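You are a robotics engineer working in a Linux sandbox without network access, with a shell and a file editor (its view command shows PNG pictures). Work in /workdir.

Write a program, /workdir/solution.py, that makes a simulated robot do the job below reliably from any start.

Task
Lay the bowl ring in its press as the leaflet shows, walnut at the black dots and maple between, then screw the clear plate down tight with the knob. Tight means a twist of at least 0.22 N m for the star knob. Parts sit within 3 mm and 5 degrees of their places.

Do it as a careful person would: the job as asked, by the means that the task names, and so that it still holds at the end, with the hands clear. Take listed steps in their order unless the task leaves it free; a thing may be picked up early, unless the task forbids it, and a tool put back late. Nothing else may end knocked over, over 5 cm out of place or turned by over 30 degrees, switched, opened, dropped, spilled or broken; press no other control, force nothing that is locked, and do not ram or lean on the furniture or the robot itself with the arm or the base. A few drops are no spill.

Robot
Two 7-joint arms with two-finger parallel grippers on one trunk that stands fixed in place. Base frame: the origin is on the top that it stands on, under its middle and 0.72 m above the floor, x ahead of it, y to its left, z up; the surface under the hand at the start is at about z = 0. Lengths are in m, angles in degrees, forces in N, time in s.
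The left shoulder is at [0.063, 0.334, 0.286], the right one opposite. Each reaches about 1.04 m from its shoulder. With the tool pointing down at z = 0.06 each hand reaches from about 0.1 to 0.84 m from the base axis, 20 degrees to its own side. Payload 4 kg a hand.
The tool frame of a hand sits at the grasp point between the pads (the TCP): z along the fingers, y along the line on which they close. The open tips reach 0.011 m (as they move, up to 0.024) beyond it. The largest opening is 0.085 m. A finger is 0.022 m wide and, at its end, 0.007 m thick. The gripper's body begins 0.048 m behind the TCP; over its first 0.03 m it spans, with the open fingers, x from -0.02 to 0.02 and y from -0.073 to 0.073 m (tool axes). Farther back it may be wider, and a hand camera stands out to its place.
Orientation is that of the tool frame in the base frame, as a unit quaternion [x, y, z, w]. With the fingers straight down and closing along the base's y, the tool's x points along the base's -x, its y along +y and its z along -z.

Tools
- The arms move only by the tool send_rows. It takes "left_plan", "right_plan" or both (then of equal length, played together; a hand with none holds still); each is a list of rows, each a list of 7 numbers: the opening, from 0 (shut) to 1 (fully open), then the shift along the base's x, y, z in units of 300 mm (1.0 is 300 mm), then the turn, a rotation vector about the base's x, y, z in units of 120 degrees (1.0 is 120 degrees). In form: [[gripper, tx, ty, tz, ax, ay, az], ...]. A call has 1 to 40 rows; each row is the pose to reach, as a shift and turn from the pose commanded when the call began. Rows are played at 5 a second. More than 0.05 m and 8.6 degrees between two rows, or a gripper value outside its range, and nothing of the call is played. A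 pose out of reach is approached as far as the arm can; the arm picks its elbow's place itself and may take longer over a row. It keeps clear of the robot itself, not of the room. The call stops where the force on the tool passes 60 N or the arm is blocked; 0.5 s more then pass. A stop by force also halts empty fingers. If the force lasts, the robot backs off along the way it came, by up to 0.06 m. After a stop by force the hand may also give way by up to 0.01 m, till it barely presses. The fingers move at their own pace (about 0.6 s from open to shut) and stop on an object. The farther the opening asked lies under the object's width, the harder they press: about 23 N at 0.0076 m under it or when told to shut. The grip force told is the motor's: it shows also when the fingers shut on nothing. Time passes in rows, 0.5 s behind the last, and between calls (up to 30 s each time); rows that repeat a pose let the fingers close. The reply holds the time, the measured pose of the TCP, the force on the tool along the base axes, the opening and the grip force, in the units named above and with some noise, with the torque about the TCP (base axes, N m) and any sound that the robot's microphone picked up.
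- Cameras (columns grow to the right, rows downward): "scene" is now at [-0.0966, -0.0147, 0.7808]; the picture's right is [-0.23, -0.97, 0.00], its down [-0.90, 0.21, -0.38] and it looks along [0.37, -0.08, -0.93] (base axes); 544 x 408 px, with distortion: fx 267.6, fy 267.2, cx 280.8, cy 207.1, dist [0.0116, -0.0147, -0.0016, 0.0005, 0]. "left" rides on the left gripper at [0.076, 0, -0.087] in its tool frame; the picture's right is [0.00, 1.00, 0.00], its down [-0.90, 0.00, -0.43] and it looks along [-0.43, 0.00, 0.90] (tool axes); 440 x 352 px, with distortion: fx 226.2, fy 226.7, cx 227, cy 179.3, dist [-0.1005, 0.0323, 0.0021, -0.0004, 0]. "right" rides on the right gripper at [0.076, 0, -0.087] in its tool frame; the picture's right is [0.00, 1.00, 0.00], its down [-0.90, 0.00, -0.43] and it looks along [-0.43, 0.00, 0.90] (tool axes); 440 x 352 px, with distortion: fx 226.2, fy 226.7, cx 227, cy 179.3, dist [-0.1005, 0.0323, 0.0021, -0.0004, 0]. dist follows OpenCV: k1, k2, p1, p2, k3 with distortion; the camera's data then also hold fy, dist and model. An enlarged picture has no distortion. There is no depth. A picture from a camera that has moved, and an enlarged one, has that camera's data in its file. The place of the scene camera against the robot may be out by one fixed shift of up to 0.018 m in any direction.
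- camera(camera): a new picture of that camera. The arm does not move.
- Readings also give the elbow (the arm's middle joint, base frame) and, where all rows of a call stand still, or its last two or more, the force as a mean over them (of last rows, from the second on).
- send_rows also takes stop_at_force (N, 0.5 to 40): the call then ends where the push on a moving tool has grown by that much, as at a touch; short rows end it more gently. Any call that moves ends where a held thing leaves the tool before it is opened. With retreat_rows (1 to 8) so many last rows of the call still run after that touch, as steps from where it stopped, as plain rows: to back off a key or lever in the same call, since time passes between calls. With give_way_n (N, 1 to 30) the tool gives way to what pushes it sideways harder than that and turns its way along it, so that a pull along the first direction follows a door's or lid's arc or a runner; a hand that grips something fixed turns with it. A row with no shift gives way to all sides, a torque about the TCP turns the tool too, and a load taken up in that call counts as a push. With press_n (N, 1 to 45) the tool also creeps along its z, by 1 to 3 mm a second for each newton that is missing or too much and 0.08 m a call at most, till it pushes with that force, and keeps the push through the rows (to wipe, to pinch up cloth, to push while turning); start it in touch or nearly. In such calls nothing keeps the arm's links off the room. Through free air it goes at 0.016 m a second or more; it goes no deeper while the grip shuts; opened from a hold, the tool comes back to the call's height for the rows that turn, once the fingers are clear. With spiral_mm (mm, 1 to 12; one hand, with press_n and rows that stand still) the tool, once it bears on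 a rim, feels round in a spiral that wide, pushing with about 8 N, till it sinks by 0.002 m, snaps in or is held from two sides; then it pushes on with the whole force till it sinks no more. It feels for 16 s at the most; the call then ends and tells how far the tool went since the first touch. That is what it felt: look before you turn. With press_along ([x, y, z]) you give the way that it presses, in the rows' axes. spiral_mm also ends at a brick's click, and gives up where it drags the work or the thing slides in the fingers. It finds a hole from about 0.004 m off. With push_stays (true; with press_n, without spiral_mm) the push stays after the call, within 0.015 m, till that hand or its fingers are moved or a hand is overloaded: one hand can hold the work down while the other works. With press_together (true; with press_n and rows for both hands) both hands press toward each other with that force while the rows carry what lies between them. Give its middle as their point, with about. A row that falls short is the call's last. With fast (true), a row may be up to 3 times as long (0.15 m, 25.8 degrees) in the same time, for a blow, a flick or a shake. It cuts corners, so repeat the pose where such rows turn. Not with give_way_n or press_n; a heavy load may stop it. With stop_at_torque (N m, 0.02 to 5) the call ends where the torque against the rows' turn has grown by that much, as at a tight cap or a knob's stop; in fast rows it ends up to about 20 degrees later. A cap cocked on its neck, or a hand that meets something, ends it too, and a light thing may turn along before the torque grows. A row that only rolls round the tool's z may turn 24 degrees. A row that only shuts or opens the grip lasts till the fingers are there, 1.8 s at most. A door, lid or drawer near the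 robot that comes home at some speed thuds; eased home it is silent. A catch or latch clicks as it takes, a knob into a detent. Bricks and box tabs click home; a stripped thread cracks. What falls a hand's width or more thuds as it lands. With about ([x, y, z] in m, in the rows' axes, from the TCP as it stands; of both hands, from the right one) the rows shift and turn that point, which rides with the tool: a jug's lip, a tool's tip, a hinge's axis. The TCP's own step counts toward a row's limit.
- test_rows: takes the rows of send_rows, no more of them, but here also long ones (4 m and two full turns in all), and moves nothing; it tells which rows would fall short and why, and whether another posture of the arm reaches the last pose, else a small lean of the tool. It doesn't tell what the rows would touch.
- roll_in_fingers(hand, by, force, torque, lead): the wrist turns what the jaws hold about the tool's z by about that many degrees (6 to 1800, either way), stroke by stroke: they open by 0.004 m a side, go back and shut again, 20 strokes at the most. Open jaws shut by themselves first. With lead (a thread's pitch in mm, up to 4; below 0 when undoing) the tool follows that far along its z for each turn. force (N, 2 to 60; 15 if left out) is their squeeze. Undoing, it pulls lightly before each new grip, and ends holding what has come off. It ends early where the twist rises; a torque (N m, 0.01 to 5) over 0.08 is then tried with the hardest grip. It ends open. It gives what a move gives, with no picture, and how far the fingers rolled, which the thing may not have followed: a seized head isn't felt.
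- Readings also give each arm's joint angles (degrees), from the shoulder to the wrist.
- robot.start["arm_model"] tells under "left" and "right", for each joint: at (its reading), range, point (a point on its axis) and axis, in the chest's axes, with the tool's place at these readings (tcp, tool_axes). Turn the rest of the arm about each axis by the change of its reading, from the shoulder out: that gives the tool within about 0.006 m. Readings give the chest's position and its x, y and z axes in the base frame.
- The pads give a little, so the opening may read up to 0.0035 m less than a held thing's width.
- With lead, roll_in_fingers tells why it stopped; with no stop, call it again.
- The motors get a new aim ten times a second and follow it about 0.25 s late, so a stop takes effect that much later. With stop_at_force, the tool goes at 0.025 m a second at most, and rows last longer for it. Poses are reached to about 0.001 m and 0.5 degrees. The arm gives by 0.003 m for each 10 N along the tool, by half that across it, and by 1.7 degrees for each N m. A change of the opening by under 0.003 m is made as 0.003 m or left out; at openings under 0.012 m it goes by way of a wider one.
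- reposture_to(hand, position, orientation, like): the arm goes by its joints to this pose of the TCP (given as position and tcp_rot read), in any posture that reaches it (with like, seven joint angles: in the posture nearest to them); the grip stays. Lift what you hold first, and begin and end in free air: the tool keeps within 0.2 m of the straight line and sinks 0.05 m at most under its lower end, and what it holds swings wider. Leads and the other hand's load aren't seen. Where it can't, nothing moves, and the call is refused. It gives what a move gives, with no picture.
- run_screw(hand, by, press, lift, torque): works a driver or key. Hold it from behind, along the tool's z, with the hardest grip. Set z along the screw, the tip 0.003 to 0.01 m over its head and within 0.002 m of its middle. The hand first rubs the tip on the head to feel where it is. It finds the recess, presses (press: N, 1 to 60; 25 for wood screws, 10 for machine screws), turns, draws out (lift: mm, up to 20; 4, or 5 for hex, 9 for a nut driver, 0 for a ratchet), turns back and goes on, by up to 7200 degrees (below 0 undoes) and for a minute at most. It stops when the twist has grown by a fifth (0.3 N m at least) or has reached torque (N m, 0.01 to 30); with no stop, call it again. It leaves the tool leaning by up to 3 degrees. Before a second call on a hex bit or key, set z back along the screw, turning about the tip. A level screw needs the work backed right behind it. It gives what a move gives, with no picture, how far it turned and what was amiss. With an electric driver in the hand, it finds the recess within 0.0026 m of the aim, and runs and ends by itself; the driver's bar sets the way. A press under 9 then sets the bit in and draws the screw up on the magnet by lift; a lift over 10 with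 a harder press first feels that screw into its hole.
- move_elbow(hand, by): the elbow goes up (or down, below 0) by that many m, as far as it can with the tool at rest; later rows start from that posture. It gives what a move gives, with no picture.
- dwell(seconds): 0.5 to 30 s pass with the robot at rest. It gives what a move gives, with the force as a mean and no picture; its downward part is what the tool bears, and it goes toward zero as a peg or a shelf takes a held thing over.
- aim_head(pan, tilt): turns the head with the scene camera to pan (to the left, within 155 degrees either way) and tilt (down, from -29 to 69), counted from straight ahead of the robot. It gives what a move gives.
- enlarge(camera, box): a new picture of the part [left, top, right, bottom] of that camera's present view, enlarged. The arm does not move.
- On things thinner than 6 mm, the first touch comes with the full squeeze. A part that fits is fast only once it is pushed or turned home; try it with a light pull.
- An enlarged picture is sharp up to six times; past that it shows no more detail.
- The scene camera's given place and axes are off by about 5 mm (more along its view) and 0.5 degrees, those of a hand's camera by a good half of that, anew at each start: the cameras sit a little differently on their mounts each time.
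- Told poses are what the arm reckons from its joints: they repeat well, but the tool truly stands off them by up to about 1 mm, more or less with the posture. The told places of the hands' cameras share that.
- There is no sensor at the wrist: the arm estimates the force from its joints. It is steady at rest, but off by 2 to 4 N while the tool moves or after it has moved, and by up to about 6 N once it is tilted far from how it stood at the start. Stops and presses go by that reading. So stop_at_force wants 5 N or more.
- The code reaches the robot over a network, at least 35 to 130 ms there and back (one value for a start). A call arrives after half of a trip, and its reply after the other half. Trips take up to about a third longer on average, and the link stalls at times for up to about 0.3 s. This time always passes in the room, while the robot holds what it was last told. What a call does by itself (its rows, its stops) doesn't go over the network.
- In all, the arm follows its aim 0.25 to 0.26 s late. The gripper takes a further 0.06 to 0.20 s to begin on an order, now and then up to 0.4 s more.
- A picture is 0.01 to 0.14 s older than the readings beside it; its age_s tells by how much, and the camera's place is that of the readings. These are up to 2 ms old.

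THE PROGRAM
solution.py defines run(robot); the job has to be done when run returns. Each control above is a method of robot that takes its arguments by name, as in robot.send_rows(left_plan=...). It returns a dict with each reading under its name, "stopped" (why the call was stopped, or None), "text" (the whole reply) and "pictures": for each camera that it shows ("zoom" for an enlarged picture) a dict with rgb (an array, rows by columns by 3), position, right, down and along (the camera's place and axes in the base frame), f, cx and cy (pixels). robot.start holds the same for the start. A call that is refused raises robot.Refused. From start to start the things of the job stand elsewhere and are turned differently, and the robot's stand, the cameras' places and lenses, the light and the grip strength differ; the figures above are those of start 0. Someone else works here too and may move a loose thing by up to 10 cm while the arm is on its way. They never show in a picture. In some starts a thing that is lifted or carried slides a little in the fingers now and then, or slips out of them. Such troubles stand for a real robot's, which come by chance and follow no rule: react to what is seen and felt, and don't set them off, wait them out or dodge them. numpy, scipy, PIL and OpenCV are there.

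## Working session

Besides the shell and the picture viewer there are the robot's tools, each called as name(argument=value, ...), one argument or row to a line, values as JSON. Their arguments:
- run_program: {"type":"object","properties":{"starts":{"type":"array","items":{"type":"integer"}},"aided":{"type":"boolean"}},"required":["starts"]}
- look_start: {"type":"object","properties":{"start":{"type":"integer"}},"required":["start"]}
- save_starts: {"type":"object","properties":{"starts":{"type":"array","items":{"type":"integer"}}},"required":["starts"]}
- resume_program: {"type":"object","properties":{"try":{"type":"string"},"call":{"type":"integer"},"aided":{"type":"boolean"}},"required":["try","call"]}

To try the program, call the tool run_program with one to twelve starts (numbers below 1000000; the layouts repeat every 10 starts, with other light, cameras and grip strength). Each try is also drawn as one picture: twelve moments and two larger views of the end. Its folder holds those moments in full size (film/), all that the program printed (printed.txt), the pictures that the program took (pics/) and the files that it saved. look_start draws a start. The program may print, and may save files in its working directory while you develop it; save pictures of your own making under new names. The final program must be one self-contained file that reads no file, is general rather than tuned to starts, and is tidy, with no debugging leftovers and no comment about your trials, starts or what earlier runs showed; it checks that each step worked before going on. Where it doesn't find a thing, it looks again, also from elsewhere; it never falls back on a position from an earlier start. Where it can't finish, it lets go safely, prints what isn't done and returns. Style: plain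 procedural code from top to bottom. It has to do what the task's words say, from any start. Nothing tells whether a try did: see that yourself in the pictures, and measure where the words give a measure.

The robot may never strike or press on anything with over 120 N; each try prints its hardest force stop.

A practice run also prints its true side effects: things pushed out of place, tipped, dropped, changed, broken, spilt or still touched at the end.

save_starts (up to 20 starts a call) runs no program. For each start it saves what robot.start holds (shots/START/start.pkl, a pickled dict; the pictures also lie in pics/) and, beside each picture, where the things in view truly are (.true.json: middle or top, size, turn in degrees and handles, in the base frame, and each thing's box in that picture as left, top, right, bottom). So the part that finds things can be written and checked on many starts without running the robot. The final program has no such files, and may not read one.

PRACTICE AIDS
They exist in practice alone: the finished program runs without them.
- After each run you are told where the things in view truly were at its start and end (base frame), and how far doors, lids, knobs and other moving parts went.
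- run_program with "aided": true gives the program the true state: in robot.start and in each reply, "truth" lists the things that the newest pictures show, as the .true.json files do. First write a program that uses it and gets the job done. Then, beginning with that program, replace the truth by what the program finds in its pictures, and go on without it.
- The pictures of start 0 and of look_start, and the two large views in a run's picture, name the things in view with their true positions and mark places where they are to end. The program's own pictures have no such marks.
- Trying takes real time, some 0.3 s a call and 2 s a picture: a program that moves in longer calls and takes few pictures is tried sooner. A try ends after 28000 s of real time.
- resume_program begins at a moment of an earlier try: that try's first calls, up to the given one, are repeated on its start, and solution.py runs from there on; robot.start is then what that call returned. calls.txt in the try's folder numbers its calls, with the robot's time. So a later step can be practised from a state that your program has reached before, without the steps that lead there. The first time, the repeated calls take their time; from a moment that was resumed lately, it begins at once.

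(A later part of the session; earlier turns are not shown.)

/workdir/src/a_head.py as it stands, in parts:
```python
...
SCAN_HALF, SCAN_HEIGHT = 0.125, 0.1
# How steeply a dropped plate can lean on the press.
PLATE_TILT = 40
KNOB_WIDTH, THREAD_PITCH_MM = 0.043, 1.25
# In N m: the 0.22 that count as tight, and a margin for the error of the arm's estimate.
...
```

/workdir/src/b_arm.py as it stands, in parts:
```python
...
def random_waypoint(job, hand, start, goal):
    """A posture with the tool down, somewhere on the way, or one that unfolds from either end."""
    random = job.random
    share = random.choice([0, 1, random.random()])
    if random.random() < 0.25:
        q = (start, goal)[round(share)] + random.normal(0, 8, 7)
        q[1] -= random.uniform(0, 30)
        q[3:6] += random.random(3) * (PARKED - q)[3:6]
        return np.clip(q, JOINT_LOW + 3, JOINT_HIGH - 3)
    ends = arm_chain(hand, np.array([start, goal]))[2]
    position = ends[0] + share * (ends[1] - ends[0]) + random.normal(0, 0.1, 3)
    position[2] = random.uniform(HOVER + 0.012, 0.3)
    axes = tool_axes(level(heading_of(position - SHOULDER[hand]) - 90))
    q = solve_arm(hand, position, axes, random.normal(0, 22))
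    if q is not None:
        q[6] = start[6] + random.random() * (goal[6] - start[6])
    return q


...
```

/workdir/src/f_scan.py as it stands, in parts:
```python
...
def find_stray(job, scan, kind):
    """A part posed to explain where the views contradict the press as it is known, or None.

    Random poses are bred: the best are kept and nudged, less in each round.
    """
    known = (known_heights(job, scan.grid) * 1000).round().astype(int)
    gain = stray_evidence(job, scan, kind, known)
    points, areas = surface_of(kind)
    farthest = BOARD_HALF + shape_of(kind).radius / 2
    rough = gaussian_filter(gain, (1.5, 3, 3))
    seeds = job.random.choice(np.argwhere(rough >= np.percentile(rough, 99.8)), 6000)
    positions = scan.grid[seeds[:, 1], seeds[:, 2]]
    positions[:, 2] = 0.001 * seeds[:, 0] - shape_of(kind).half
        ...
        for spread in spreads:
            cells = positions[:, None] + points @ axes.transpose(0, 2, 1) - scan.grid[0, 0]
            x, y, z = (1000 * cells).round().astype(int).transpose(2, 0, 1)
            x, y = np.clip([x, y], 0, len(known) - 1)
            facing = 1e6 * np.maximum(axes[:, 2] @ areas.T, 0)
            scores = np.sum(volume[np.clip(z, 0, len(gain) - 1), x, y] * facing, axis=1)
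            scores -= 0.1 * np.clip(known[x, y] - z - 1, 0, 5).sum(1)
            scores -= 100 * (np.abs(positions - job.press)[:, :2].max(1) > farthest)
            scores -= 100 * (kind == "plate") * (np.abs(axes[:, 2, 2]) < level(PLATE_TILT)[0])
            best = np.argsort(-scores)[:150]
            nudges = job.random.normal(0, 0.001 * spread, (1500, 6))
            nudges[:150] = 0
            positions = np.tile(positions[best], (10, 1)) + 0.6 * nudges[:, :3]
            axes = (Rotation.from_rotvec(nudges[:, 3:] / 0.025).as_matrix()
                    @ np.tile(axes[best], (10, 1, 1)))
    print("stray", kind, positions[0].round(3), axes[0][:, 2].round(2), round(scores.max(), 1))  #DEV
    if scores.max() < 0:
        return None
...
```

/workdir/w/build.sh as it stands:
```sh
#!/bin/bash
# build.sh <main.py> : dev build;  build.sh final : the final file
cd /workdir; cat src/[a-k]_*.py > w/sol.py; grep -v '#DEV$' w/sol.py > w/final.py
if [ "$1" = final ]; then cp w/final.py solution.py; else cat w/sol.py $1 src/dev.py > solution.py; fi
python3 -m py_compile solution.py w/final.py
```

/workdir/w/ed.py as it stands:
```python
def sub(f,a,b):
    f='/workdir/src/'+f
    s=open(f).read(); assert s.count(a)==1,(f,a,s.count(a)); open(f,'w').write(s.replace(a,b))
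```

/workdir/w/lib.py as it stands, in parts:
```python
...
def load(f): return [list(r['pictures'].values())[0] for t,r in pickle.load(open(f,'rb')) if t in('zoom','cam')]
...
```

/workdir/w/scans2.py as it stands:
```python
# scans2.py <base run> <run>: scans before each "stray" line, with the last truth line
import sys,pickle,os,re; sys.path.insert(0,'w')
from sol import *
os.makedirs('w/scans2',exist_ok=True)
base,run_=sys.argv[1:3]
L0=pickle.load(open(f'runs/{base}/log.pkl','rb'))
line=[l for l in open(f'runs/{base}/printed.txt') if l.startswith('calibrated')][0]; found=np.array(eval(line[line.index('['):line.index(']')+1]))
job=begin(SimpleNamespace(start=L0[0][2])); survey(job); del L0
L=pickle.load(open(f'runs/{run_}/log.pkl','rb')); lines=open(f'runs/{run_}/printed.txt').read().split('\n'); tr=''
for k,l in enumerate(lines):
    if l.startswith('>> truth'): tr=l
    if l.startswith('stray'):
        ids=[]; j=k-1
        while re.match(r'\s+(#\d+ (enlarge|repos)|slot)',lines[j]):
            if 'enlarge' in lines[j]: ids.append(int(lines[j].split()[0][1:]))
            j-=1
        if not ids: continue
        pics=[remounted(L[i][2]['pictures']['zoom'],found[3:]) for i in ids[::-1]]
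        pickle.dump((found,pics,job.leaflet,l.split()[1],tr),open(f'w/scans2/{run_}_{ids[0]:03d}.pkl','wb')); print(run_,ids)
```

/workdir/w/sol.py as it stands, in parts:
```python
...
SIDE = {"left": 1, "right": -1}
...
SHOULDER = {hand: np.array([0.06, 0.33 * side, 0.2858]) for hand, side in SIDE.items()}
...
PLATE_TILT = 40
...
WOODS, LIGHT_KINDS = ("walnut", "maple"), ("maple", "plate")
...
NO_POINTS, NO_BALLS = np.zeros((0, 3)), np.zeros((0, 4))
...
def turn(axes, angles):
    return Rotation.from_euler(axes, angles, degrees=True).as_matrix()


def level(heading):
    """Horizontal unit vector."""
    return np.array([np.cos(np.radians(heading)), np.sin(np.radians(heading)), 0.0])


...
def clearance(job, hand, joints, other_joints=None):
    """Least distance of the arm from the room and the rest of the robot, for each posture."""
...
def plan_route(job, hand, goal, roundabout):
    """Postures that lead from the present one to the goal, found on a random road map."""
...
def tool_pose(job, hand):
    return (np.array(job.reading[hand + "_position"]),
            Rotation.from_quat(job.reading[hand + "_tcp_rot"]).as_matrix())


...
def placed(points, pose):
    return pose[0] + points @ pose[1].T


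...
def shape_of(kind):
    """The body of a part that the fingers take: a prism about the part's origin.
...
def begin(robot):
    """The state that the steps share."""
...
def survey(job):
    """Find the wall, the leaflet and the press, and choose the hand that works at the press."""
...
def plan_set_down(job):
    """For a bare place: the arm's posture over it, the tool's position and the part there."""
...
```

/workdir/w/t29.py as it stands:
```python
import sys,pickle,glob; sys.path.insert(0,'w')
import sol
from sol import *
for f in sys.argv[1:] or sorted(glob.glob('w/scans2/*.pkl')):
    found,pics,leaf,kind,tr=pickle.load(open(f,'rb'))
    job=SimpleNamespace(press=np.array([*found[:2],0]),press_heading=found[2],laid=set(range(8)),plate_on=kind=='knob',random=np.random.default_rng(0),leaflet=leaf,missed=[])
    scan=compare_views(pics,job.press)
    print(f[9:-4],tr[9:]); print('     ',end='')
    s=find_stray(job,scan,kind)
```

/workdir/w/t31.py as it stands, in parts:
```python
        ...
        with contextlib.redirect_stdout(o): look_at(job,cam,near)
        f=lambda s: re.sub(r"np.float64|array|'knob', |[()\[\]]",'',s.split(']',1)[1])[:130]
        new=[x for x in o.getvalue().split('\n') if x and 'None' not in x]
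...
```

View /workdir/runs/038_start12/film.png

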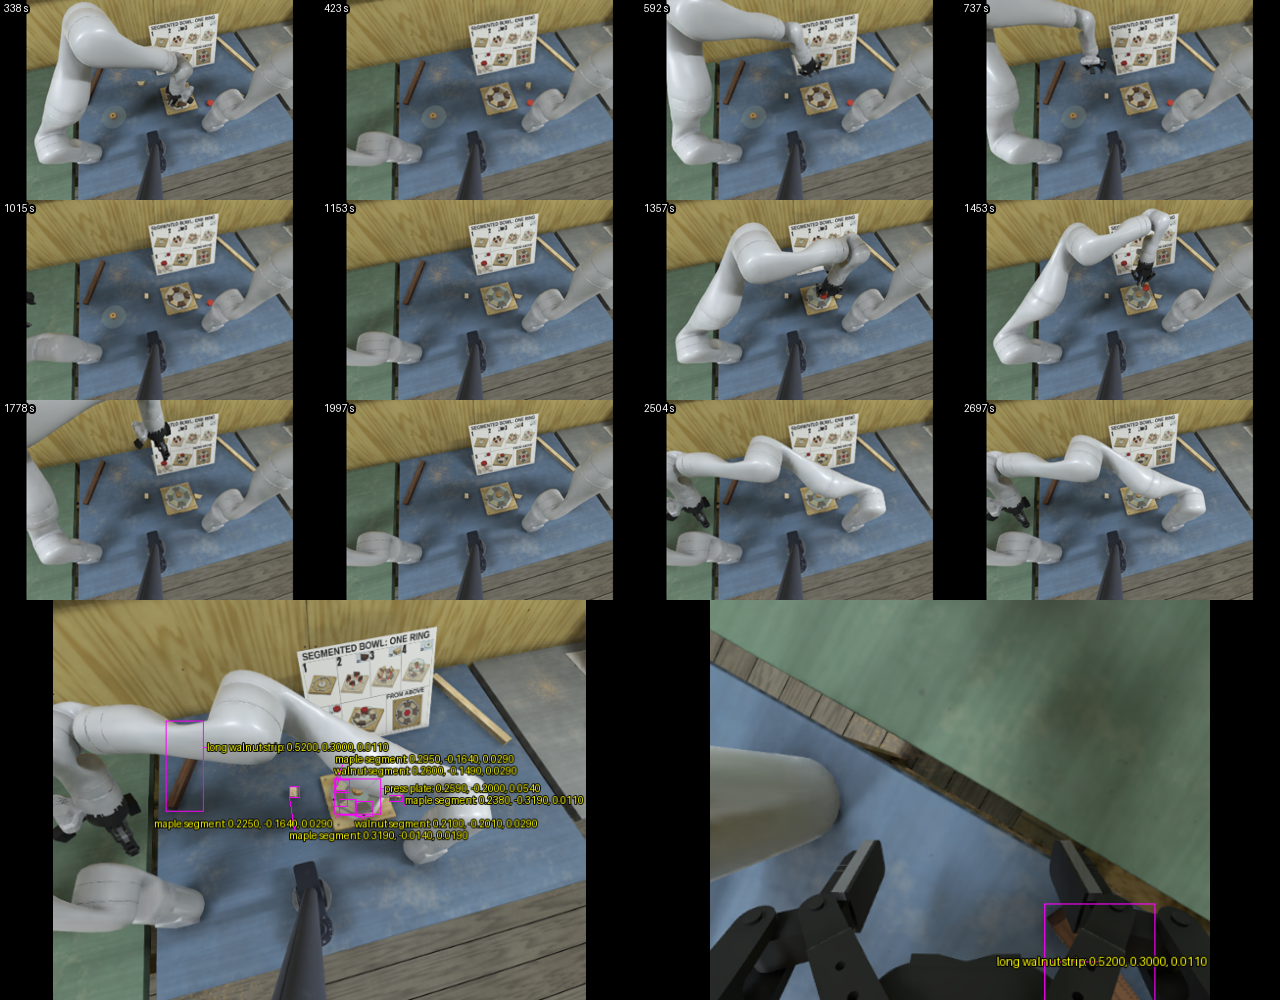

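```bash
cd /workdir && n=$(grep -n 'left the tool' runs/038_start12/printed.txt | head -1 | cut -d: -f1); sed -n "$((n-42)),$((n+6))p" runs/038_start12/printed.txt | sed -E 's/np.float64//g; s/array//g' | cut -c1-230
```

```text
   #204 camera 
   set aside at [ 0.11  -0.18   0.017] [ 0. -0.  1.]
   #205 repos 1504.4s l [0.1165, -0.1813, 0.1294] [-1.1, -2.3, 1.4] 0.0444 41.2 [69, 43, -3, 80, -21, 66, 122]
   #206 send_ 1505.7s l [0.1162, -0.1802, 0.0504] [-1.8, -1.8, 3.3] 0.0444 40.7 [68, 50, -5, 84, -21, 56, 125]
   #207 send_ 1507.6s l [0.1164, -0.1809, 0.0293] [0.0, -1.6, 3.9] 0.0444 40.6 [68, 52, -4, 84, -22, 54, 127] stopped in row 2 (left hand): the force on the tool changed by as much as was asked; the commanded pose now lies on the 
   #208 send_ 1509.0s l [0.1164, -0.1809, 0.0292] [-0.2, -1.8, 3.2] 0.0568 0.0 [68, 52, -4, 84, -22, 54, 127]
   #209 send_ 1510.0s l [0.1309, -0.1817, 0.0621] [-0.6, 0.0, 0.9] 0.0568 0.2 [66, 49, -4, 82, -20, 58, 126]
   #210 send_ 1511.3s l [0.1306, -0.1812, 0.1254] [-1.5, -0.1, 1.7] 0.0568 0.0 [67, 44, -3, 80, -20, 66, 123]
>> truth ('star knob', [0.112, -0.179, 0.014], 'yaw', 19.0, 'tilt', 38, [-0.012, 0.041])
Mishap: the knob lay astray on the press.
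   #211 send_ 1513.3s l [0.1304, -0.1812, 0.1252] [-1.3, -0.4, 2.1] 0.0848 0.0 [67, 44, -3, 80, -20, 66, 123]
   #212 repos 1515.1s l [0.2768, -0.21, 0.1854] [-1.5, -1.6, 2.2] 0.0848 0.0 [67, 42, -1, 66, 1, 71, 141]
   #213 enlarge 
   #214 repos 1519.0s l [0.2767, -0.1899, 0.1851] [-1.1, -1.7, 1.4] 0.0848 0.2 [67, 40, 1, 71, 0, 69, 83]
   #215 enlarge 
   #216 repos 1522.9s l [0.259, -0.1799, 0.1847] [-0.1, -0.2, 1.8] 0.0848 0.1 [68, 38, -1, 75, 0, 67, 21]
   #217 enlarge 
   #218 repos 1526.9s l [0.2418, -0.1898, 0.1855] [1.0, -1.5, 2.0] 0.0848 0.1 [70, 38, 0, 74, 0, 67, -40]
   #219 enlarge 
   #220 repos 1530.8s l [0.2415, -0.2101, 0.1846] [-1.0, -1.2, 0.8] 0.0848 0.1 [71, 40, 0, 69, 0, 69, -100]
   #221 enlarge 
   #222 repos 1534.7s l [0.2591, -0.2205, 0.1857] [-0.4, -1.2, 1.8] 0.0848 0.0 [71, 42, 2, 65, -1, 71, -158]
   #223 enlarge 
stray knob [ 0.116 -0.179  0.03 ] [ 0.01 -0.93 -0.38] -61.0
grasp knob left 0 [ 0.2  -0.98 -0.  ] 0.043 True 0.0 0.3
   #224 send_ 1541.1s l [0.2592, -0.2203, 0.1853] [-0.4, -1.0, 1.8] 0.056 0.2 [71, 42, 2, 65, -1, 71, -158]
   #225 repos 1545.0s l [0.1101, -0.1803, 0.1251] [0.1, -1.4, 3.0] 0.056 0.0 [84, 37, 0, 88, 0, 54, -95]
   #226 enlarge 
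   look left knob [ 0.112 -0.178] ('knob', ([ 0.1137, -0.1766,  0.0183]), (2.0), ([-0.47,  0.4 ,  0.79]), (0.73), [('knob', 0.68), ('knob', 0.32), ('knob', 0.68), ('knob', 0.7)])
Mishap: the knob lies differently now.
grasp knob left 0 [ 0.8  -0.6  -0.11] 0.043 False 0.0 7.4
   #227 send_ 1547.5s l [0.1103, -0.1804, 0.1251] [0.1, -1.4, 3.1] 0.056 0.2 [84, 37, 0, 88, 0, 54, -95]
   #228 repos 1550.0s l [0.1233, -0.1832, 0.125] [-0.6, -2.8, 3.5] 0.056 0.2 [80, 41, 0, 81, -5, 61, -130]
   #229 enlarge 
   look left knob [ 0.112 -0.179] ('knob', ([ 0.1133, -0.1771,  0.0183]), (1.0), ([-0.47,  0.4 ,  0.79]), (0.75), [('knob', 0.63), ('knob', 0.32), ('knob', 0.72), ('knob', 0.7)])
   #230 send_ 1552.6s l [0.1163, -0.1796, 0.0595] [-1.4, -1.4, 3.9] 0.056 0.1 [81, 46, 0, 86, -5, 52, -129]
   #231 send_ 1554.2s l [0.1141, -0.1779, 0.0342] [-1.2, -1.4, 3.2] 0.056 0.1 [81, 48, 0, 87, -6, 49, -129]
   #232 send_ 1555.8s l [0.1149, -0.1782, 0.0345] [-1.0, -1.5, 3.4] 0.0433 41.0 [81, 48, 0, 87, -6, 49, -129]
   #233 send_ 1557.2s l [0.115, -0.1782, 0.0465] [-0.5, -1.8, 0.8] 0.0433 41.2 [81, 47, 0, 86, -6, 50, -129]
   #234 send_ 1558.8s l [0.1149, -0.178, 0.1332] [-0.8, -1.3, 0.5] 0.0433 40.7 [81, 39, 1, 82, -5, 62, -130]
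   #235 camera 
   set aside at [ 0.11  -0.16   0.016] [ 0. -0.  1.]
   #236 repos 1561.1s l [0.1065, -0.1527, 0.128] [-1.5, 0.8, 2.2] 0.0127 0.0 [82, 39, -1, 84, 0, 64, -132] heard: thud stopped (left hand): the held thing left the tool; the commanded pose is now the measured one
Mishap: stopped (left hand): the held thing left the tool; the commanded pose is now the measured one.
   #237 send_ 1562.5s l [0.1077, -0.1535, 0.1277] [0.0, -1.8, 1.5] 0.0248 0.0 [82, 39, -1, 84, 0, 64, -132] heard: thud
   #238 send_ 1564.0s l [0.1078, -0.1535, 0.1276] [0.0, -1.8, 1.5] 0.0853 0.0 [82, 39, -1, 84, 0, 64, -132] heard: thud
   #239 repos 1566.2s l [0.2592, -0.2207, 0.1843] [-1.9, -0.9, 1.7] 0.0853 0.0 [71, 43, 2, 65, -1, 71, -159]
   #240 enlarge 
   #241 repos 1568.7s l [0.2422, -0.2099, 0.185] [0.6, -1.5, 2.3] 0.0853 0.0 [71, 40, 0, 69, 0, 69, -126]
```

```bash
cd /workdir && python3 w/scans2.py 030_start12 038_start12 >/dev/null; ls w/scans2 | tr '\n' ' '; cp src/f_scan.py /tmp/f_scan.bak; for w in 30 50; do cp /tmp/f_scan.bak src/f_scan.py; python3 - <<E
import sys; sys.path.insert(0,'w')
from ed import sub
sub('f_scan.py','''            scores -= 100 * (kind == "plate") * (np.abs(axes[:, 2, 2]) < level(PLATE_TILT)[0])
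''','''            scores -= $w * (kind not in WOODS) * (1 - np.abs(axes[:, 2, 2]))
''')
E
w/build.sh src/x0.py; echo W $w; python3 w/t29.py $(ls w/scans2/034* w/scans2/036*) $(ls w/scans2/038* | head -6); done
```

```text
034_start9_029.pkl 034_start9_059.pkl 034_start9_087.pkl 034_start9_127.pkl 034_start9_153.pkl 034_start9_177.pkl 034_start9_275.pkl 034_start9_304.pkl 036_start9_049.pkl 036_start9_078.pkl 036_start9_109.pkl 036_start9_136.pkl 036_start9_161.pkl 036_start9_210.pkl 038_start12_092.pkl 038_start12_126.pkl 038_start12_153.pkl 038_start12_196.pkl 038_start12_223.pkl 038_start12_250.pkl 038_start12_348.pkl 038_start12_450.pkl 038_start12_549.pkl 038_start12_649.pkl 038_start12_749.pkl W 30
034_start9_029 ('star knob', [0.246, -0.03, 0.012], 'yaw', -19.0, 'tilt', 0, [0.0, 0.023])
     stray knob [0.115 0.24  0.069] [-0. -0.  1.] -31.6
034_start9_059 ('star knob', [0.188, 0.197, 0.065], 'yaw', 12.0, 'tilt', 38, [0.038, 0.091])
     stray knob [0.186 0.2   0.057] [ 0.02 -0.03 -1.  ] 43.6
034_start9_087 ('star knob', [0.17, 0.32, 0.012], 'yaw', 9.0, 'tilt', 0, [0.0, 0.023])
     stray knob [0.174 0.255 0.067] [ 0. -0. -1.] -30.4
034_start9_127 ('star knob', [0.146, 0.166, 0.062], 'yaw', 30.0, 'tilt', 0, [0.05, 0.073])
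     stray knob [0.147 0.165 0.06 ] [ 0.2  -0.03  0.98] 48.7
034_start9_153 ('star knob', [0.172, -0.001, 0.012], 'yaw', 70.0, 'tilt', 0, [0.0, 0.023])
     stray knob [0.176 0.002 0.038] [ 0.13 -0.07 -0.99] -70.8
034_start9_177 ('star knob', [0.121, 0.126, 0.03], 'yaw', 38.0, 'tilt', 0, [0.018, 0.041])
     stray knob [0.119 0.125 0.033] [-0.02 -0.13  0.99] 45.9
034_start9_275 ('star knob', [0.121, 0.126, 0.03], 'yaw', 38.0, 'tilt', 0, [0.018, 0.041])
     stray knob [0.119 0.127 0.034] [-0.   -0.09 -1.  ] 46.2
034_start9_304 ('star knob', [0.147, 0.01, 0.012], 'yaw', -37.0, 'tilt', 0, [0.0, 0.023])
     stray knob [0.149 0.006 0.019] [-0.03 -0.25 -0.97] -49.8
036_start9_049 ('press plate', [0.32, 0.22, 0.035], 'yaw', -140.0, 'tilt', 17, [-0.001, 0.07])
     stray plate [0.322 0.22  0.038] [0.15 0.09 0.98] 8.2
036_start9_078 ('press plate', [0.301, -0.159, 0.014], 'yaw', -57.0, 'tilt', 0, [0.0, 0.028])
     stray plate [0.151 0.207 0.033] [ 0.01 -0.   -1.  ] -14.0
036_start9_109 ('press plate', [0.314, 0.123, 0.038], 'yaw', -18.0, 'tilt', 22, [-0.007, 0.084])
     stray plate [0.315 0.122 0.043] [0.33 0.   0.94] 38.3
036_start9_136 ('press plate', [0.371, -0.258, 0.014], 'yaw', -17.0, 'tilt', 0, [0.0, 0.028])
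     stray plate [0.151 0.207 0.034] [-0.04  0.02 -1.  ] -9.8
036_start9_161 ('press plate', [0.047, 0.126, 0.023], 'yaw', 100.0, 'tilt', 8, [-0.002, 0.048])
     stray plate [0.151 0.208 0.033] [ 0.01 -0.01 -1.  ] -12.4
036_start9_210 ('press plate', [0.206, -0.01, 0.023], 'yaw', -23.0, 'tilt', 8, [-0.003, 0.05])
     stray plate [0.151 0.207 0.033] [ 0.01 -0.01 -1.  ] -11.7
038_start12_092 ('star knob', [0.11, -0.219, 0.012], 'yaw', -20.0, 'tilt', 0, [0.0, 0.023])
     stray knob [ 0.11  -0.215  0.045] [-0.03  0.08  1.  ] -73.9
038_start12_126 ('star knob', [0.219, -0.209, 0.062], 'yaw', -45.0, 'tilt', 0, [0.05, 0.073])
     stray knob [ 0.219 -0.208  0.063] [-0.13 -0.13 -0.98] 47.9
038_start12_153 ('star knob', [0.108, -0.198, 0.015], 'yaw', 28.0, 'tilt', 38, [-0.012, 0.041])
     stray knob [ 0.112 -0.196  0.035] [ 0.  0. -1.] -80.0
038_start12_196 ('star knob', [0.289, -0.251, 0.062], 'yaw', 106.0, 'tilt', 0, [0.05, 0.073])
     stray knob [ 0.287 -0.25   0.062] [ 0.14 -0.15 -0.98] 48.3
038_start12_223 ('star knob', [0.112, -0.179, 0.014], 'yaw', 19.0, 'tilt', 38, [-0.012, 0.041])
     stray knob [ 0.115 -0.18   0.022] [-0.08 -0.   -1.  ] -65.8
038_start12_250 ('star knob', [0.112, -0.179, 0.014], 'yaw', 19.0, 'tilt', 38, [-0.012, 0.041])
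     stray knob [ 0.165 -0.11   0.069] [-0. -0.  1.] -31.6
W 50
034_start9_029 ('star knob', [0.246, -0.03, 0.012], 'yaw', -19.0, 'tilt', 0, [0.0, 0.023])
     stray knob [0.18  0.106 0.083] [ 0.  0. -1.] -31.6
034_start9_059 ('star knob', [0.188, 0.197, 0.065], 'yaw', 12.0, 'tilt', 38, [0.038, 0.091])
     stray knob [0.186 0.2   0.057] [ 0.02 -0.04 -1.  ] 43.6
034_start9_087 ('star knob', [0.17, 0.32, 0.012], 'yaw', 9.0, 'tilt', 0, [0.0, 0.023])
     stray knob [0.173 0.255 0.068] [ 0. -0.  1.] -30.3
034_start9_127 ('star knob', [0.146, 0.166, 0.062], 'yaw', 30.0, 'tilt', 0, [0.05, 0.073])
     stray knob [0.146 0.165 0.06 ] [-0.19  0.02 -0.98] 48.2
034_start9_153 ('star knob', [0.172, -0.001, 0.012], 'yaw', 70.0, 'tilt', 0, [0.0, 0.023])
     stray knob [0.176 0.005 0.039] [ 0.11 -0.06 -0.99] -70.8
034_start9_177 ('star knob', [0.121, 0.126, 0.03], 'yaw', 38.0, 'tilt', 0, [0.018, 0.041])
     stray knob [0.119 0.125 0.033] [-0.01 -0.07  1.  ] 45.8
034_start9_275 ('star knob', [0.121, 0.126, 0.03], 'yaw', 38.0, 'tilt', 0, [0.018, 0.041])
     stray knob [0.119 0.126 0.033] [0.01 0.06 1.  ] 46.2
034_start9_304 ('star knob', [0.147, 0.01, 0.012], 'yaw', -37.0, 'tilt', 0, [0.0, 0.023])
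     stray knob [0.149 0.005 0.019] [-0.04  0.21 -0.98] -50.4
036_start9_049 ('press plate', [0.32, 0.22, 0.035], 'yaw', -140.0, 'tilt', 17, [-0.001, 0.07])
     stray plate [0.323 0.22  0.039] [0.09 0.03 1.  ] 8.0
036_start9_078 ('press plate', [0.301, -0.159, 0.014], 'yaw', -57.0, 'tilt', 0, [0.0, 0.028])
     stray plate [0.15  0.208 0.033] [-0.    0.02  1.  ] -14.1
036_start9_109 ('press plate', [0.314, 0.123, 0.038], 'yaw', -18.0, 'tilt', 22, [-0.007, 0.084])
     stray plate [0.315 0.122 0.043] [-0.34 -0.   -0.94] 37.6
036_start9_136 ('press plate', [0.371, -0.258, 0.014], 'yaw', -17.0, 'tilt', 0, [0.0, 0.028])
     stray plate [0.151 0.208 0.033] [-0.03  0.01  1.  ] -9.6
036_start9_161 ('press plate', [0.047, 0.126, 0.023], 'yaw', 100.0, 'tilt', 8, [-0.002, 0.048])
     stray plate [0.151 0.207 0.033] [ 0.02 -0.02 -1.  ] -12.6
036_start9_210 ('press plate', [0.206, -0.01, 0.023], 'yaw', -23.0, 'tilt', 8, [-0.003, 0.05])
     stray plate [0.151 0.207 0.033] [ 0.    0.01 -1.  ] -12.1
038_start12_092 ('star knob', [0.11, -0.219, 0.012], 'yaw', -20.0, 'tilt', 0, [0.0, 0.023])
     stray knob [ 0.114 -0.215  0.044] [-0.05 -0.14 -0.99] -74.3
038_start12_126 ('star knob', [0.219, -0.209, 0.062], 'yaw', -45.0, 'tilt', 0, [0.05, 0.073])
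     stray knob [ 0.219 -0.208  0.063] [-0.13 -0.04 -0.99] 47.6
038_start12_153 ('star knob', [0.108, -0.198, 0.015], 'yaw', 28.0, 'tilt', 38, [-0.012, 0.041])
     stray knob [ 0.154 -0.198  0.056] [0.01 0.   1.  ] -21.2
038_start12_196 ('star knob', [0.289, -0.251, 0.062], 'yaw', 106.0, 'tilt', 0, [0.05, 0.073])
     stray knob [ 0.287 -0.25   0.063] [-0.13  0.14  0.98] 47.9
038_start12_223 ('star knob', [0.112, -0.179, 0.014], 'yaw', 19.0, 'tilt', 38, [-0.012, 0.041])
     stray knob [ 0.108 -0.18   0.022] [-0.06  0.02  1.  ] -65.9
038_start12_250 ('star knob', [0.112, -0.179, 0.014], 'yaw', 19.0, 'tilt', 38, [-0.012, 0.041])
     stray knob [ 0.23  -0.243  0.083] [ 0.  0. -1.] -31.6
```

```bash
cd /workdir && cp /tmp/f_scan.bak src/f_scan.py && python3 - <<'E'
import sys; sys.path.insert(0,'w')
from ed import sub
sub('f_scan.py','''            scores -= 100 * (kind == "plate") * (np.abs(axes[:, 2, 2]) < level(PLATE_TILT)[0])
''','''            scores -= 30 * (kind not in WOODS) * (1 - np.abs(axes[:, 2, 2]))
''')
sub('f_scan.py','''    Random poses are bred: the best are kept and nudged, less in each round.
''','''    Random poses are bred: the best are kept and nudged, less in each round. Poses lose by
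    sinking into the press or lying beside it, and those of the plate and the knob by tilting.
''')
sub('a_head.py','''# How steeply a dropped plate can lean on the press.
PLATE_TILT = 40
''','')
E
w/build.sh final; wc solution.py; awk 'length>100{print FILENAME": "FNR}' solution.py; python3 -m pyflakes solution.py 2>&1 | head; python3 - <<'E'
import ast,re
s=open('/workdir/solution.py').read(); t=ast.parse(s)
names=[n.name for n in t.body if isinstance(n,(ast.FunctionDef,ast.ClassDef))]
for n in t.body:
    if isinstance(n,ast.Assign):
        names+=[x.id for tg in n.targets for x in ast.walk(tg) if isinstance(x,ast.Name)]
    if isinstance(n,(ast.Import,ast.ImportFrom)): names+=[a.asname or a.name for a in n.names]
print('unused:',[n for n in names if len(re.findall(r'\b'+n+r'\b',s))<2])
attrs=set(re.findall(r'job\.(\w+)',s)); print([a for a in attrs if len(re.findall(r'job\.'+a+r'\b',s))<2])
print([l for l in s.split('\n') if 'print(' in l]); print(re.findall(r'open\(|pickle|truth|DEV',s))
E
mkdir -p w/src_039 && cp src/*.py w/src_039/; md5sum solution.py
```

```text
 1722  9867 79308 solution.py
python3.13: No module named pyflakes
unused: []
[]
['            print(f"Mishap: {trouble}.")', '            print(f"Mishap: {trouble}.")', '        print(f"Nothing is done: {trouble}.")', '        print("The ring is laid and the plate is screwed down tight.")', '        print("Giving up:", "; ".join(text for text, done in steps.items() if not done) + ".")']
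[]
4a6245596329266b528cf1a374a1db4a  solution.py
```

run_program(
  starts=[40,43,48],
)

```text
start 40: the program ran to its end; ended at 888 s after 358 calls; force stops 0; side effects: none; picture: runs/039_start40/film.png
truly, at the start (base frame, m): walnut segment middle [0.196, -0.292, 0.011], turned 161.0 degrees; maple segment middle [0.214, -0.507, 0.011], turned 78.0 degrees; walnut segment middle [0.061, -0.243, 0.011], turned 77.0 degrees; maple segment middle [0.131, 0.01, 0.011], turned 30.0 degrees; walnut segment middle [0.208, -0.005, 0.011], turned 155.0 degrees; maple segment middle [0.36, -0.16, 0.011], turned -85.0 degrees; walnut segment middle [0.313, -0.268, 0.011], turned 72.0 degrees; maple segment middle [0.283, 0.102, 0.011], turned -153.0 degrees; press plate middle [0.197, 0.231, 0.014], turned -89.0 degrees; bowl ring leaflet middle [0.528, -0.143, 0.133], turned -102.0 degrees; long maple strip middle [0.46, -0.65, 0.011], turned 18.0 degrees
truly, at the end (base frame, m): walnut segment middle [0.261, -0.15, 0.029], turned -90.0 degrees; maple segment middle [0.246, -0.186, 0.029], turned 45.0 degrees; walnut segment middle [0.21, -0.2, 0.029], turned 180.0 degrees; maple segment middle [0.174, -0.115, 0.029], turned 45.0 degrees; walnut segment middle [0.21, -0.1, 0.029], turned 0.0 degrees; maple segment middle [0.246, -0.115, 0.029], turned -45.0 degrees; walnut segment middle [0.16, -0.149, 0.029], turned 90.0 degrees; maple segment middle [0.175, -0.185, 0.029], turned 135.0 degrees; press plate middle [0.21, -0.149, 0.054], turned -166.0 degrees; star knob middle [0.21, -0.15, 0.08], turned 131.0 degrees
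Mishap: stopped (right hand): the held thing left the tool; the commanded pose is now the measured one.
The ring is laid and the plate is screwed down tight.

start 43: the program ran to its end; ended at 986 s after 371 calls; force stops 0; side effects: none; picture: runs/039_start43/film.png
truly, at the start (base frame, m): walnut segment middle [0.283, 0.318, 0.011], turned -71.0 degrees; maple segment middle [0.277, 0.007, 0.011], turned -18.0 degrees; walnut segment middle [0.178, 0.036, 0.011], turned 130.0 degrees; walnut segment middle [0.173, 0.32, 0.011], turned 163.0 degrees; maple segment middle [0.294, 0.111, 0.011], turned 67.0 degrees; walnut segment middle [0.228, -0.112, 0.011], turned 66.0 degrees; maple segment middle [-0.033, 0.258, 0.011], turned -25.0 degrees; press plate middle [0.109, 0.56, 0.014], turned -72.0 degrees; star knob middle [-0.045, 0.123, 0.012], turned -134.0 degrees; bowl ring leaflet middle [0.467, 0.174, 0.133], turned -81.0 degrees; long walnut strip middle [0.42, 0.7, 0.011], turned -22.0 degrees; long maple strip middle [0.41, -0.3, 0.011], turned 18.0 degrees
truly, at the end (base frame, m): walnut segment middle [0.161, 0.25, 0.029], turned 0.0 degrees; maple segment middle [0.125, 0.236, 0.029], turned 45.0 degrees; walnut segment middle [0.21, 0.201, 0.029], turned -90.0 degrees; maple segment middle [0.196, 0.166, 0.029], turned -135.0 degrees; walnut segment middle [0.11, 0.201, 0.029], turned 90.0 degrees; maple segment middle [0.125, 0.165, 0.029], turned 135.0 degrees; walnut segment middle [0.16, 0.15, 0.029], turned 180.0 degrees; maple segment middle [0.196, 0.236, 0.029], turned -45.0 degrees; press plate middle [0.16, 0.201, 0.054], turned -159.0 degrees; star knob middle [0.16, 0.2, 0.08], turned 141.0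 degrees; long walnut strip middle [0.42, 0.7, 0.011], turned -22.0 degrees
Mishap: the maple was not between the fingers.
Mishap: the left arm has no clear way.
Mishap: the left arm has no clear way.
The ring is laid and the plate is screwed down tight.

start 48: the program ran to its end; ended at 981 s after 390 calls; force stops 0; side effects: none; picture: runs/039_start48/film.png
truly, at the start (base frame, m): walnut segment middle [0.445, 0.016, 0.011], turned 159.0 degrees; maple segment middle [0.105, -0.44, 0.011], turned -83.0 degrees; walnut segment middle [0.202, -0.386, 0.011], turned -110.0 degrees; maple segment middle [0.339, 0.158, 0.011], turned 85.0 degrees; walnut segment middle [0.394, -0.183, 0.011], turned 67.0 degrees; maple segment middle [0.255, -0.595, 0.011], turned -19.0 degrees; walnut segment middle [0.192, -0.46, 0.011], turned -163.0 degrees; maple segment middle [0.131, -0.042, 0.011], turned -145.0 degrees; press plate middle [0.207, 0.212, 0.014], turned -104.0 degrees; star knob middle [0.323, -0.356, 0.012], turned -157.0 degrees; long maple strip middle [0.51, -0.7, 0.011], turned 18.0 degrees; bowl ring leaflet middle [0.556, -0.362, 0.133], turned -84.0 degrees
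truly, at the end (base frame, m): walnut segment middle [0.21, -0.2, 0.029], turned 90.0 degrees; maple segment middle [0.225, -0.165, 0.029], turned 45.0 degrees; walnut segment middle [0.261, -0.15, 0.029], turned 0.0 degrees; maple segment middle [0.226, -0.236, 0.029], turned 135.0 degrees; walnut segment middle [0.31, -0.2, 0.029], turned -90.0 degrees; maple segment middle [0.295, -0.236, 0.029], turned -135.0 degrees; walnut segment middle [0.26, -0.251, 0.029], turned -180.0 degrees; maple segment middle [0.296, -0.165, 0.029], turned -45.0 degrees; press plate middle [0.261, -0.2, 0.054], turned -170.0 degrees; star knob middle [0.26, -0.2, 0.08], turned 46.0 degrees
Mishap: stopped (right hand): the held thing left the tool; the commanded pose is now the measured one.
Mishap: stopped (right hand): the held thing left the tool; the commanded pose is now the measured one.
The ring is laid and the plate is screwed down tight.
```

View /workdir/runs/039_start43/film.png

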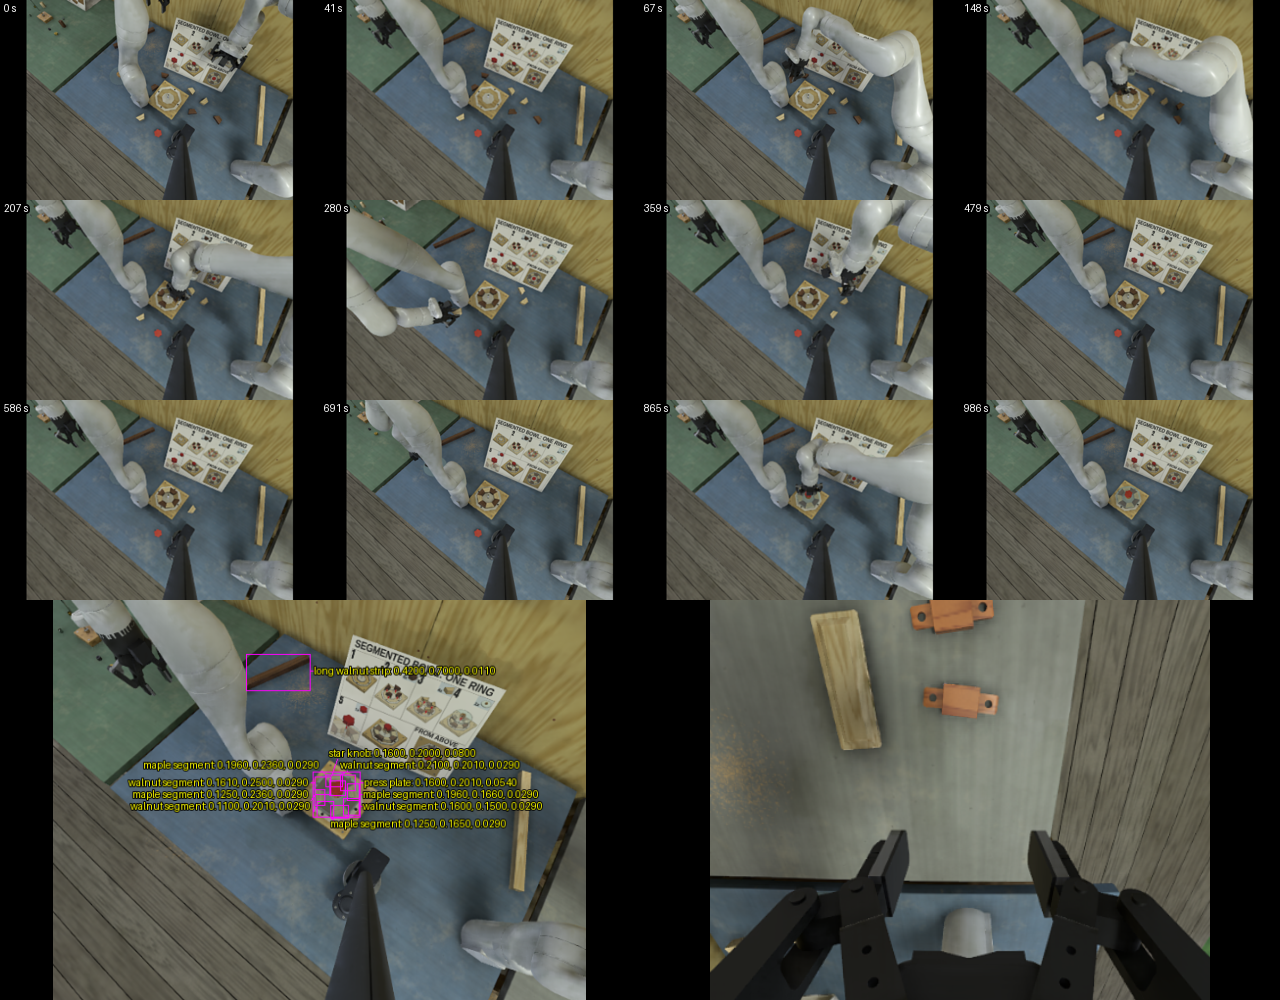

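```bash
cd /workdir; ls runs/039_start43 runs/039_start43/pics | head -30; awk '{d=$2-p; if (d>9) print prev " -> " $0, d; p=$2; prev=$0}' runs/039_start43/calls.txt; grep -n -i refus runs/039_start43/calls.txt | head
```

```text
runs/039_start43:
calls.txt
film
film.png
pics
printed.txt
solution.py

runs/039_start43/pics:
000_left.json
000_left.png
000_right.json
000_right.png
000_scene.json
000_scene.png
004_zoom.json
004_zoom.png
008_zoom.json
008_zoom.png
011_zoom.json
011_zoom.png
015_zoom.json
015_zoom.png
021_scene.json
021_scene.png
022_zoom.json
022_zoom.png
023_zoom.json
023_zoom.png
024_zoom.json
44 78.4 s send_rows -> 45 92.7 s reposture_to 14.3
131 262.0 s camera -> 132 280.2 s send_rows 18.2
133 280.3 s camera -> 134 297.7 s send_rows 17.4
135 297.8 s camera -> 136 310.7 s reposture_to 12.9
136 310.7 s reposture_to -> 137 320.0 s reposture_to 9.3
163 380.6 s send_rows -> 164 394.5 s reposture_to 13.9
170 402.4 s send_rows -> 171 414.4 s reposture_to 12
180 429.5 s send_rows -> 181 438.8 s reposture_to 9.3
343 785.3 s send_rows -> 344 795.9 s reposture_to 10.6
347 801.5 s send_rows -> 348 865.0 s roll_in_fingers 63.5
348 865.0 s roll_in_fingers -> 349 927.9 s roll_in_fingers 62.9
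349 927.9 s roll_in_fingers -> 350 951.1 s roll_in_fingers 23.2
```

```bash
cd /workdir && sed -n 120,142p runs/039_start43/calls.txt; cp solution.py w/final_039.py; cat > solution.py <<'E'
import pickle
def run(robot):
    pickle.dump({k: v for k, v in robot.start.items() if k != 'pictures'}, open('state.pkl', 'wb'))
    print(robot.start['text'])
E
```

```text
120 234.3 s send_rows
121 237.4 s reposture_to
122 243.6 s reposture_to
123 245.2 s send_rows
124 253.8 s reposture_to
125 253.9 s enlarge
126 255.8 s send_rows
127 257.4 s send_rows
128 258.8 s send_rows
129 260.2 s send_rows
130 261.9 s send_rows
131 262.0 s camera
132 280.2 s send_rows
133 280.3 s camera
134 297.7 s send_rows
135 297.8 s camera
136 310.7 s reposture_to
137 320.0 s reposture_to
138 323.5 s reposture_to
139 324.9 s send_rows
140 326.7 s send_rows
141 328.1 s send_rows
142 329.0 s send_rows
```

resume_program(
  try="039_start43",
  call=130,
)

```text
start 43: the program ran to its end; ended at 262 s after 0 calls; force stops 0; side effects: br maple4 is still touched; picture: runs/040_start43/film.png
truly, at the start (base frame, m): walnut segment middle [0.283, 0.318, 0.011], turned -71.0 degrees; maple segment middle [0.277, 0.007, 0.011], turned -18.0 degrees; walnut segment middle [0.178, 0.036, 0.011], turned 130.0 degrees; walnut segment middle [0.173, 0.32, 0.011], turned 163.0 degrees; maple segment middle [0.294, 0.111, 0.011], turned 67.0 degrees; walnut segment middle [0.228, -0.112, 0.011], turned 66.0 degrees; maple segment middle [-0.033, 0.258, 0.011], turned -25.0 degrees; press plate middle [0.109, 0.56, 0.014], turned -72.0 degrees; star knob middle [-0.045, 0.123, 0.012], turned -134.0 degrees; bowl ring leaflet middle [0.467, 0.174, 0.133], turned -81.0 degrees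; long walnut strip middle [0.42, 0.7, 0.011], turned -22.0 degrees; long maple strip middle [0.41, -0.3, 0.011], turned 18.0 degrees
truly, at the end (base frame, m): walnut segment middle [0.16, 0.251, 0.029], turned 0.0 degrees; maple segment middle [0.277, 0.007, 0.011], turned -18.0 degrees; walnut segment middle [0.21, 0.201, 0.029], turned -90.0 degrees; walnut segment middle [0.111, 0.202, 0.029], turned 90.0 degrees; maple segment middle [0.334, 0.061, 0.011], turned 57.0 degrees; walnut segment middle [0.161, 0.151, 0.029], turned 180.0 degrees; maple segment middle [-0.031, 0.261, 0.109], turned -25.0 degrees; star knob middle [-0.045, 0.123, 0.012], turned -134.0 degrees
time_s: 261.9
left_position: [-0.0466, 0.2672, 0.1268]
left_tcp_rot: [0.92, -0.207, 0.326, 0.073]
left_ft_force: [0.9, 0.3, 0.8]
left_wrist_torque: [0.25, 0.07, -0.14]
left_width: 0.0281
left_grip_force: 34.1
left_joint angles: [-146.4, 29.5, 39.5, 136.6, 2.4, 53.9, -148.9]
left_elbow: [-0.119, 0.4411, 0.6498]
right_position: [0.06, -0.6921, 0.2683]
right_tcp_rot: [-0.707, 0.707, 0.001, 0.0]
right_ft_force: [-2.3, 0.8, -0.5]
right_wrist_torque: [-0.05, -0.44, -0.16]
right_width: 0.0247
right_grip_force: 0.1
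right_joint angles: [-86.9, 9.9, 3.9, 103.1, -0.6, 67.1, 0.9]
right_elbow: [0.059, -0.403, 0.7]
left joints allow a turn about the tool's z of: [340.0, -110.0]
chest position: [0.0001, 0.0002, 0.2857]
chest axes: [[1.0, 0.0, 0.0], [0.0, 1.0, 0.0], [0.0, 0.0, 1.0]]
head pan, tilt: [35.9, 68.8]
```

save_starts(
  starts=[43],
)

```text
shots/43: start.pkl, pics/000_scene.true.json, pics/000_right.true.json, pics/000_left.true.json
```

```bash
cd /workdir && cp w/final_039.py solution.py; md5sum solution.py; ls runs | tail -2
```

```text
4a6245596329266b528cf1a374a1db4a  solution.py
039_start48
040_start43
```

```bash
cd /workdir && cat > w/t33.py <<'E'
import sys,pickle,time,json; sys.path.insert(0,'w')
import sol
from sol import *
from multiprocessing import Pool
s=pickle.load(open('shots/43/start.pkl','rb')); job=begin(SimpleNamespace(start=s)); survey(job)
shift=np.array([.1604,.2005,0])-job.press; job.press=job.press+shift; job.press_heading=0
job.wall.middle,job.leaflet.middle=job.wall.middle+shift,job.leaflet.middle+shift
job.reading.update(pickle.load(open('runs/040_start43/state.pkl','rb'))); job.laid={0,2,4,6}
pos,axes=tool_pose(job,'left')
part=SimpleNamespace(kind='maple',position=np.array([-0.031,0.261,0.109]),axes=turn('Z',65),clutter=NO_POINTS)
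foot=placed(shape_of('maple').foot,(part.position,part.axes)); job.load=np.c_[(foot-pos)@axes,np.full(4,0.01)]
job.held=SimpleNamespace(hand='left',part=part,tool=(pos,axes))
pic=json.load(open('runs/039_start43/pics/131_scene.json')); pic={k:(np.array(v) if isinstance(v,list) else v) for k,v in pic.items()}
pic['rgb']=cv2.imread('runs/039_start43/pics/131_scene.png')[...,::-1].copy()
sol.take_picture=lambda *a: pic
def one(seed):
    job.random=np.random.default_rng(seed)
    q,p,there=plan_set_down(job); out=[]; t=time.process_time()
    for k in range(4):
        try: r=plan_route(job,'left',q,False); out.append(len(r))
        except NoWay: out.append(0)
    return q.round(),there.position.round(2),out,round((time.process_time()-t)/4,1),(np.array(r).round() if out[-1] else None)
if __name__=='__main__':
    print(clearance(job,'left',np.array(job.reading['left_joint angles'])))
    R=Pool(4).map(one,range(8))
    for r in R: print(*r[:4])
    print([r[4] for r in R if r[4] is not None][:3])
    print('rate',np.mean([np.array(r[2])>0 for r in R]))
E
nproc; python3 w/t33.py
```

```text
2Traceback (most recent call last):
  File "/workdir/w/t33.py", line 13, in <module>
    pic=json.load(open('runs/039_start43/pics/131_scene.json')); pic={k:(np.array(v) if isinstance(v,list) else v) for k,v in pic.items()}
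                  ~~~~^^^^^^^^^^^^^^^^^^^^^^^^^^^^^^^^^^^^^^^^
FileNotFoundError: [Errno 2] No such file or directory: 'runs/039_start43/pics/131_scene.json'
```

```bash
cd /workdir && ls runs/039_start43/pics | grep scene.json; cat runs/039_start43/pics/021_scene.json | head -c 700
```

```text
000_scene.json
021_scene.json
047_scene.json
159_scene.json
164_scene.json
169_scene.json
243_scene.json
270_scene.json
286_scene.json
347_scene.json
{"position": [-0.1084, 0.0374, 0.7799], "right": [0.5867, -0.8098, 0.0], "down": [-0.7547, -0.5469, -0.3624], "along": [0.2934, 0.2126, -0.932], "f": 267.8, "cx": 280.8, "cy": 207.1, "fy": 267.4, "dist": [0.0116, -0.0147, -0.0016, 0.0005, 0], "model": "radial", "age_s": 0.029}
```

```bash
cd /workdir && sed -i 's/131_scene/159_scene/g; s/Pool(4)/Pool(2)/' w/t33.py && time python3 w/t33.py
```

```text
[0.0288116]
[  86.   45.   17.   90.   -2.   84. -163.] [0.17 0.04 0.01] [0, 0, 0, 0] 4.9
[ 44.  38.  -0. 106. -25.  71. 157.] [0.17 0.04 0.01] [3, 0, 2, 3] 2.5
[  86.   45.   17.   90.   -2.   84. -163.] [0.17 0.04 0.01] [0, 0, 0, 3] 3.5
[ 44.  38.  -0. 106. -25.  71. 157.] [0.17 0.04 0.01] [0, 3, 4, 0] 2.9
[ 44.  38.  -0. 106. -25.  71. 157.] [0.17 0.04 0.01] [4, 3, 0, 3] 1.6
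[ 46.  39.   0. 103. -25.  72. 155.] [0.17 0.02 0.01] [0, 4, 3, 0] 3.2
[ 44.  38.  -0. 106. -25.  71. 157.] [0.17 0.04 0.01] [0, 2, 0, 4] 3.3
[ 46.  39.   0. 103. -25.  72. 155.] [0.17 0.02 0.01] [3, 3, 0, 0] 3.9
[array([[-134.,   15.,   38.,  125.,   -0.,   66., -150.],
       [  30.,  -29.,   35.,  123.,   16.,   82., -124.],
       [  44.,   38.,   -0.,  106.,  -25.,   71.,  157.]]), array([[-117.,  -24.,   18.,  133.,    7.,   70., -154.],
       [ -46.,  -20.,  -20.,  127.,   -7.,   73., -163.],
       [  86.,   45.,   17.,   90.,   -2.,   84., -163.]]), array([[-100.,  -23.,  -13.,  127.,   -5.,   76.,   90.],
       [  16.,  -22.,  -36.,  128.,  -14.,   71.,  133.],
       [  44.,   38.,   -0.,  106.,  -25.,   71.,  157.]])]
rate 0.46875
real	1m2.601s
user	1m46.705s
sys	0m0.233s
```

```bash
cd /workdir && cp src/b_arm.py /tmp/b_arm.bak && python3 - <<'E'
import sys; sys.path.insert(0,'w')
from ed import sub
sub('b_arm.py','''    """A posture with the tool down, somewhere on the way, or one that unfolds from either end."""
''','''    """A posture that unfolds from either end, or one with the tool down somewhere on the way.

    That way runs either straight or in an arc round the shoulder.
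    """
''')
sub('b_arm.py','''    position = ends[0] + share * (ends[1] - ends[0]) + random.normal(0, 0.1, 3)
''','''    position = ends[0] + share * (ends[1] - ends[0]) + random.normal(0, 0.1, 3)
    if random.random() < 0.4:
        swing = start[0] + random.random() * (goal[0] - start[0])
        position = SHOULDER[hand] + random.uniform(0.2, 0.4) * level(-SIDE[hand] * swing)
''')
E
w/build.sh src/x0.py; time python3 w/t33.py | grep -v '^ \|^\[array'
```

```text
[0.0288116]
[  86.   45.   17.   90.   -2.   84. -163.] [0.17 0.04 0.01] [3, 4, 3, 4] 0.1
[ 44.  38.  -0. 106. -25.  71. 157.] [0.17 0.04 0.01] [4, 3, 4, 5] 0.2
[  86.   45.   17.   90.   -2.   84. -163.] [0.17 0.04 0.01] [4, 5, 4, 3] 0.1
[ 44.  38.  -0. 106. -25.  71. 157.] [0.17 0.04 0.01] [3, 4, 4, 3] 0.1
[ 44.  38.  -0. 106. -25.  71. 157.] [0.17 0.04 0.01] [3, 5, 4, 4] 0.1
[ 46.  39.   0. 103. -25.  72. 155.] [0.17 0.02 0.01] [3, 3, 4, 3] 0.1
[ 44.  38.  -0. 106. -25.  71. 157.] [0.17 0.04 0.01] [4, 4, 4, 4] 0.2
[ 46.  39.   0. 103. -25.  72. 155.] [0.17 0.02 0.01] [3, 4, 3, 4] 0.1
rate 1.0
real	0m4.521s
user	0m8.042s
sys	0m0.198s
```

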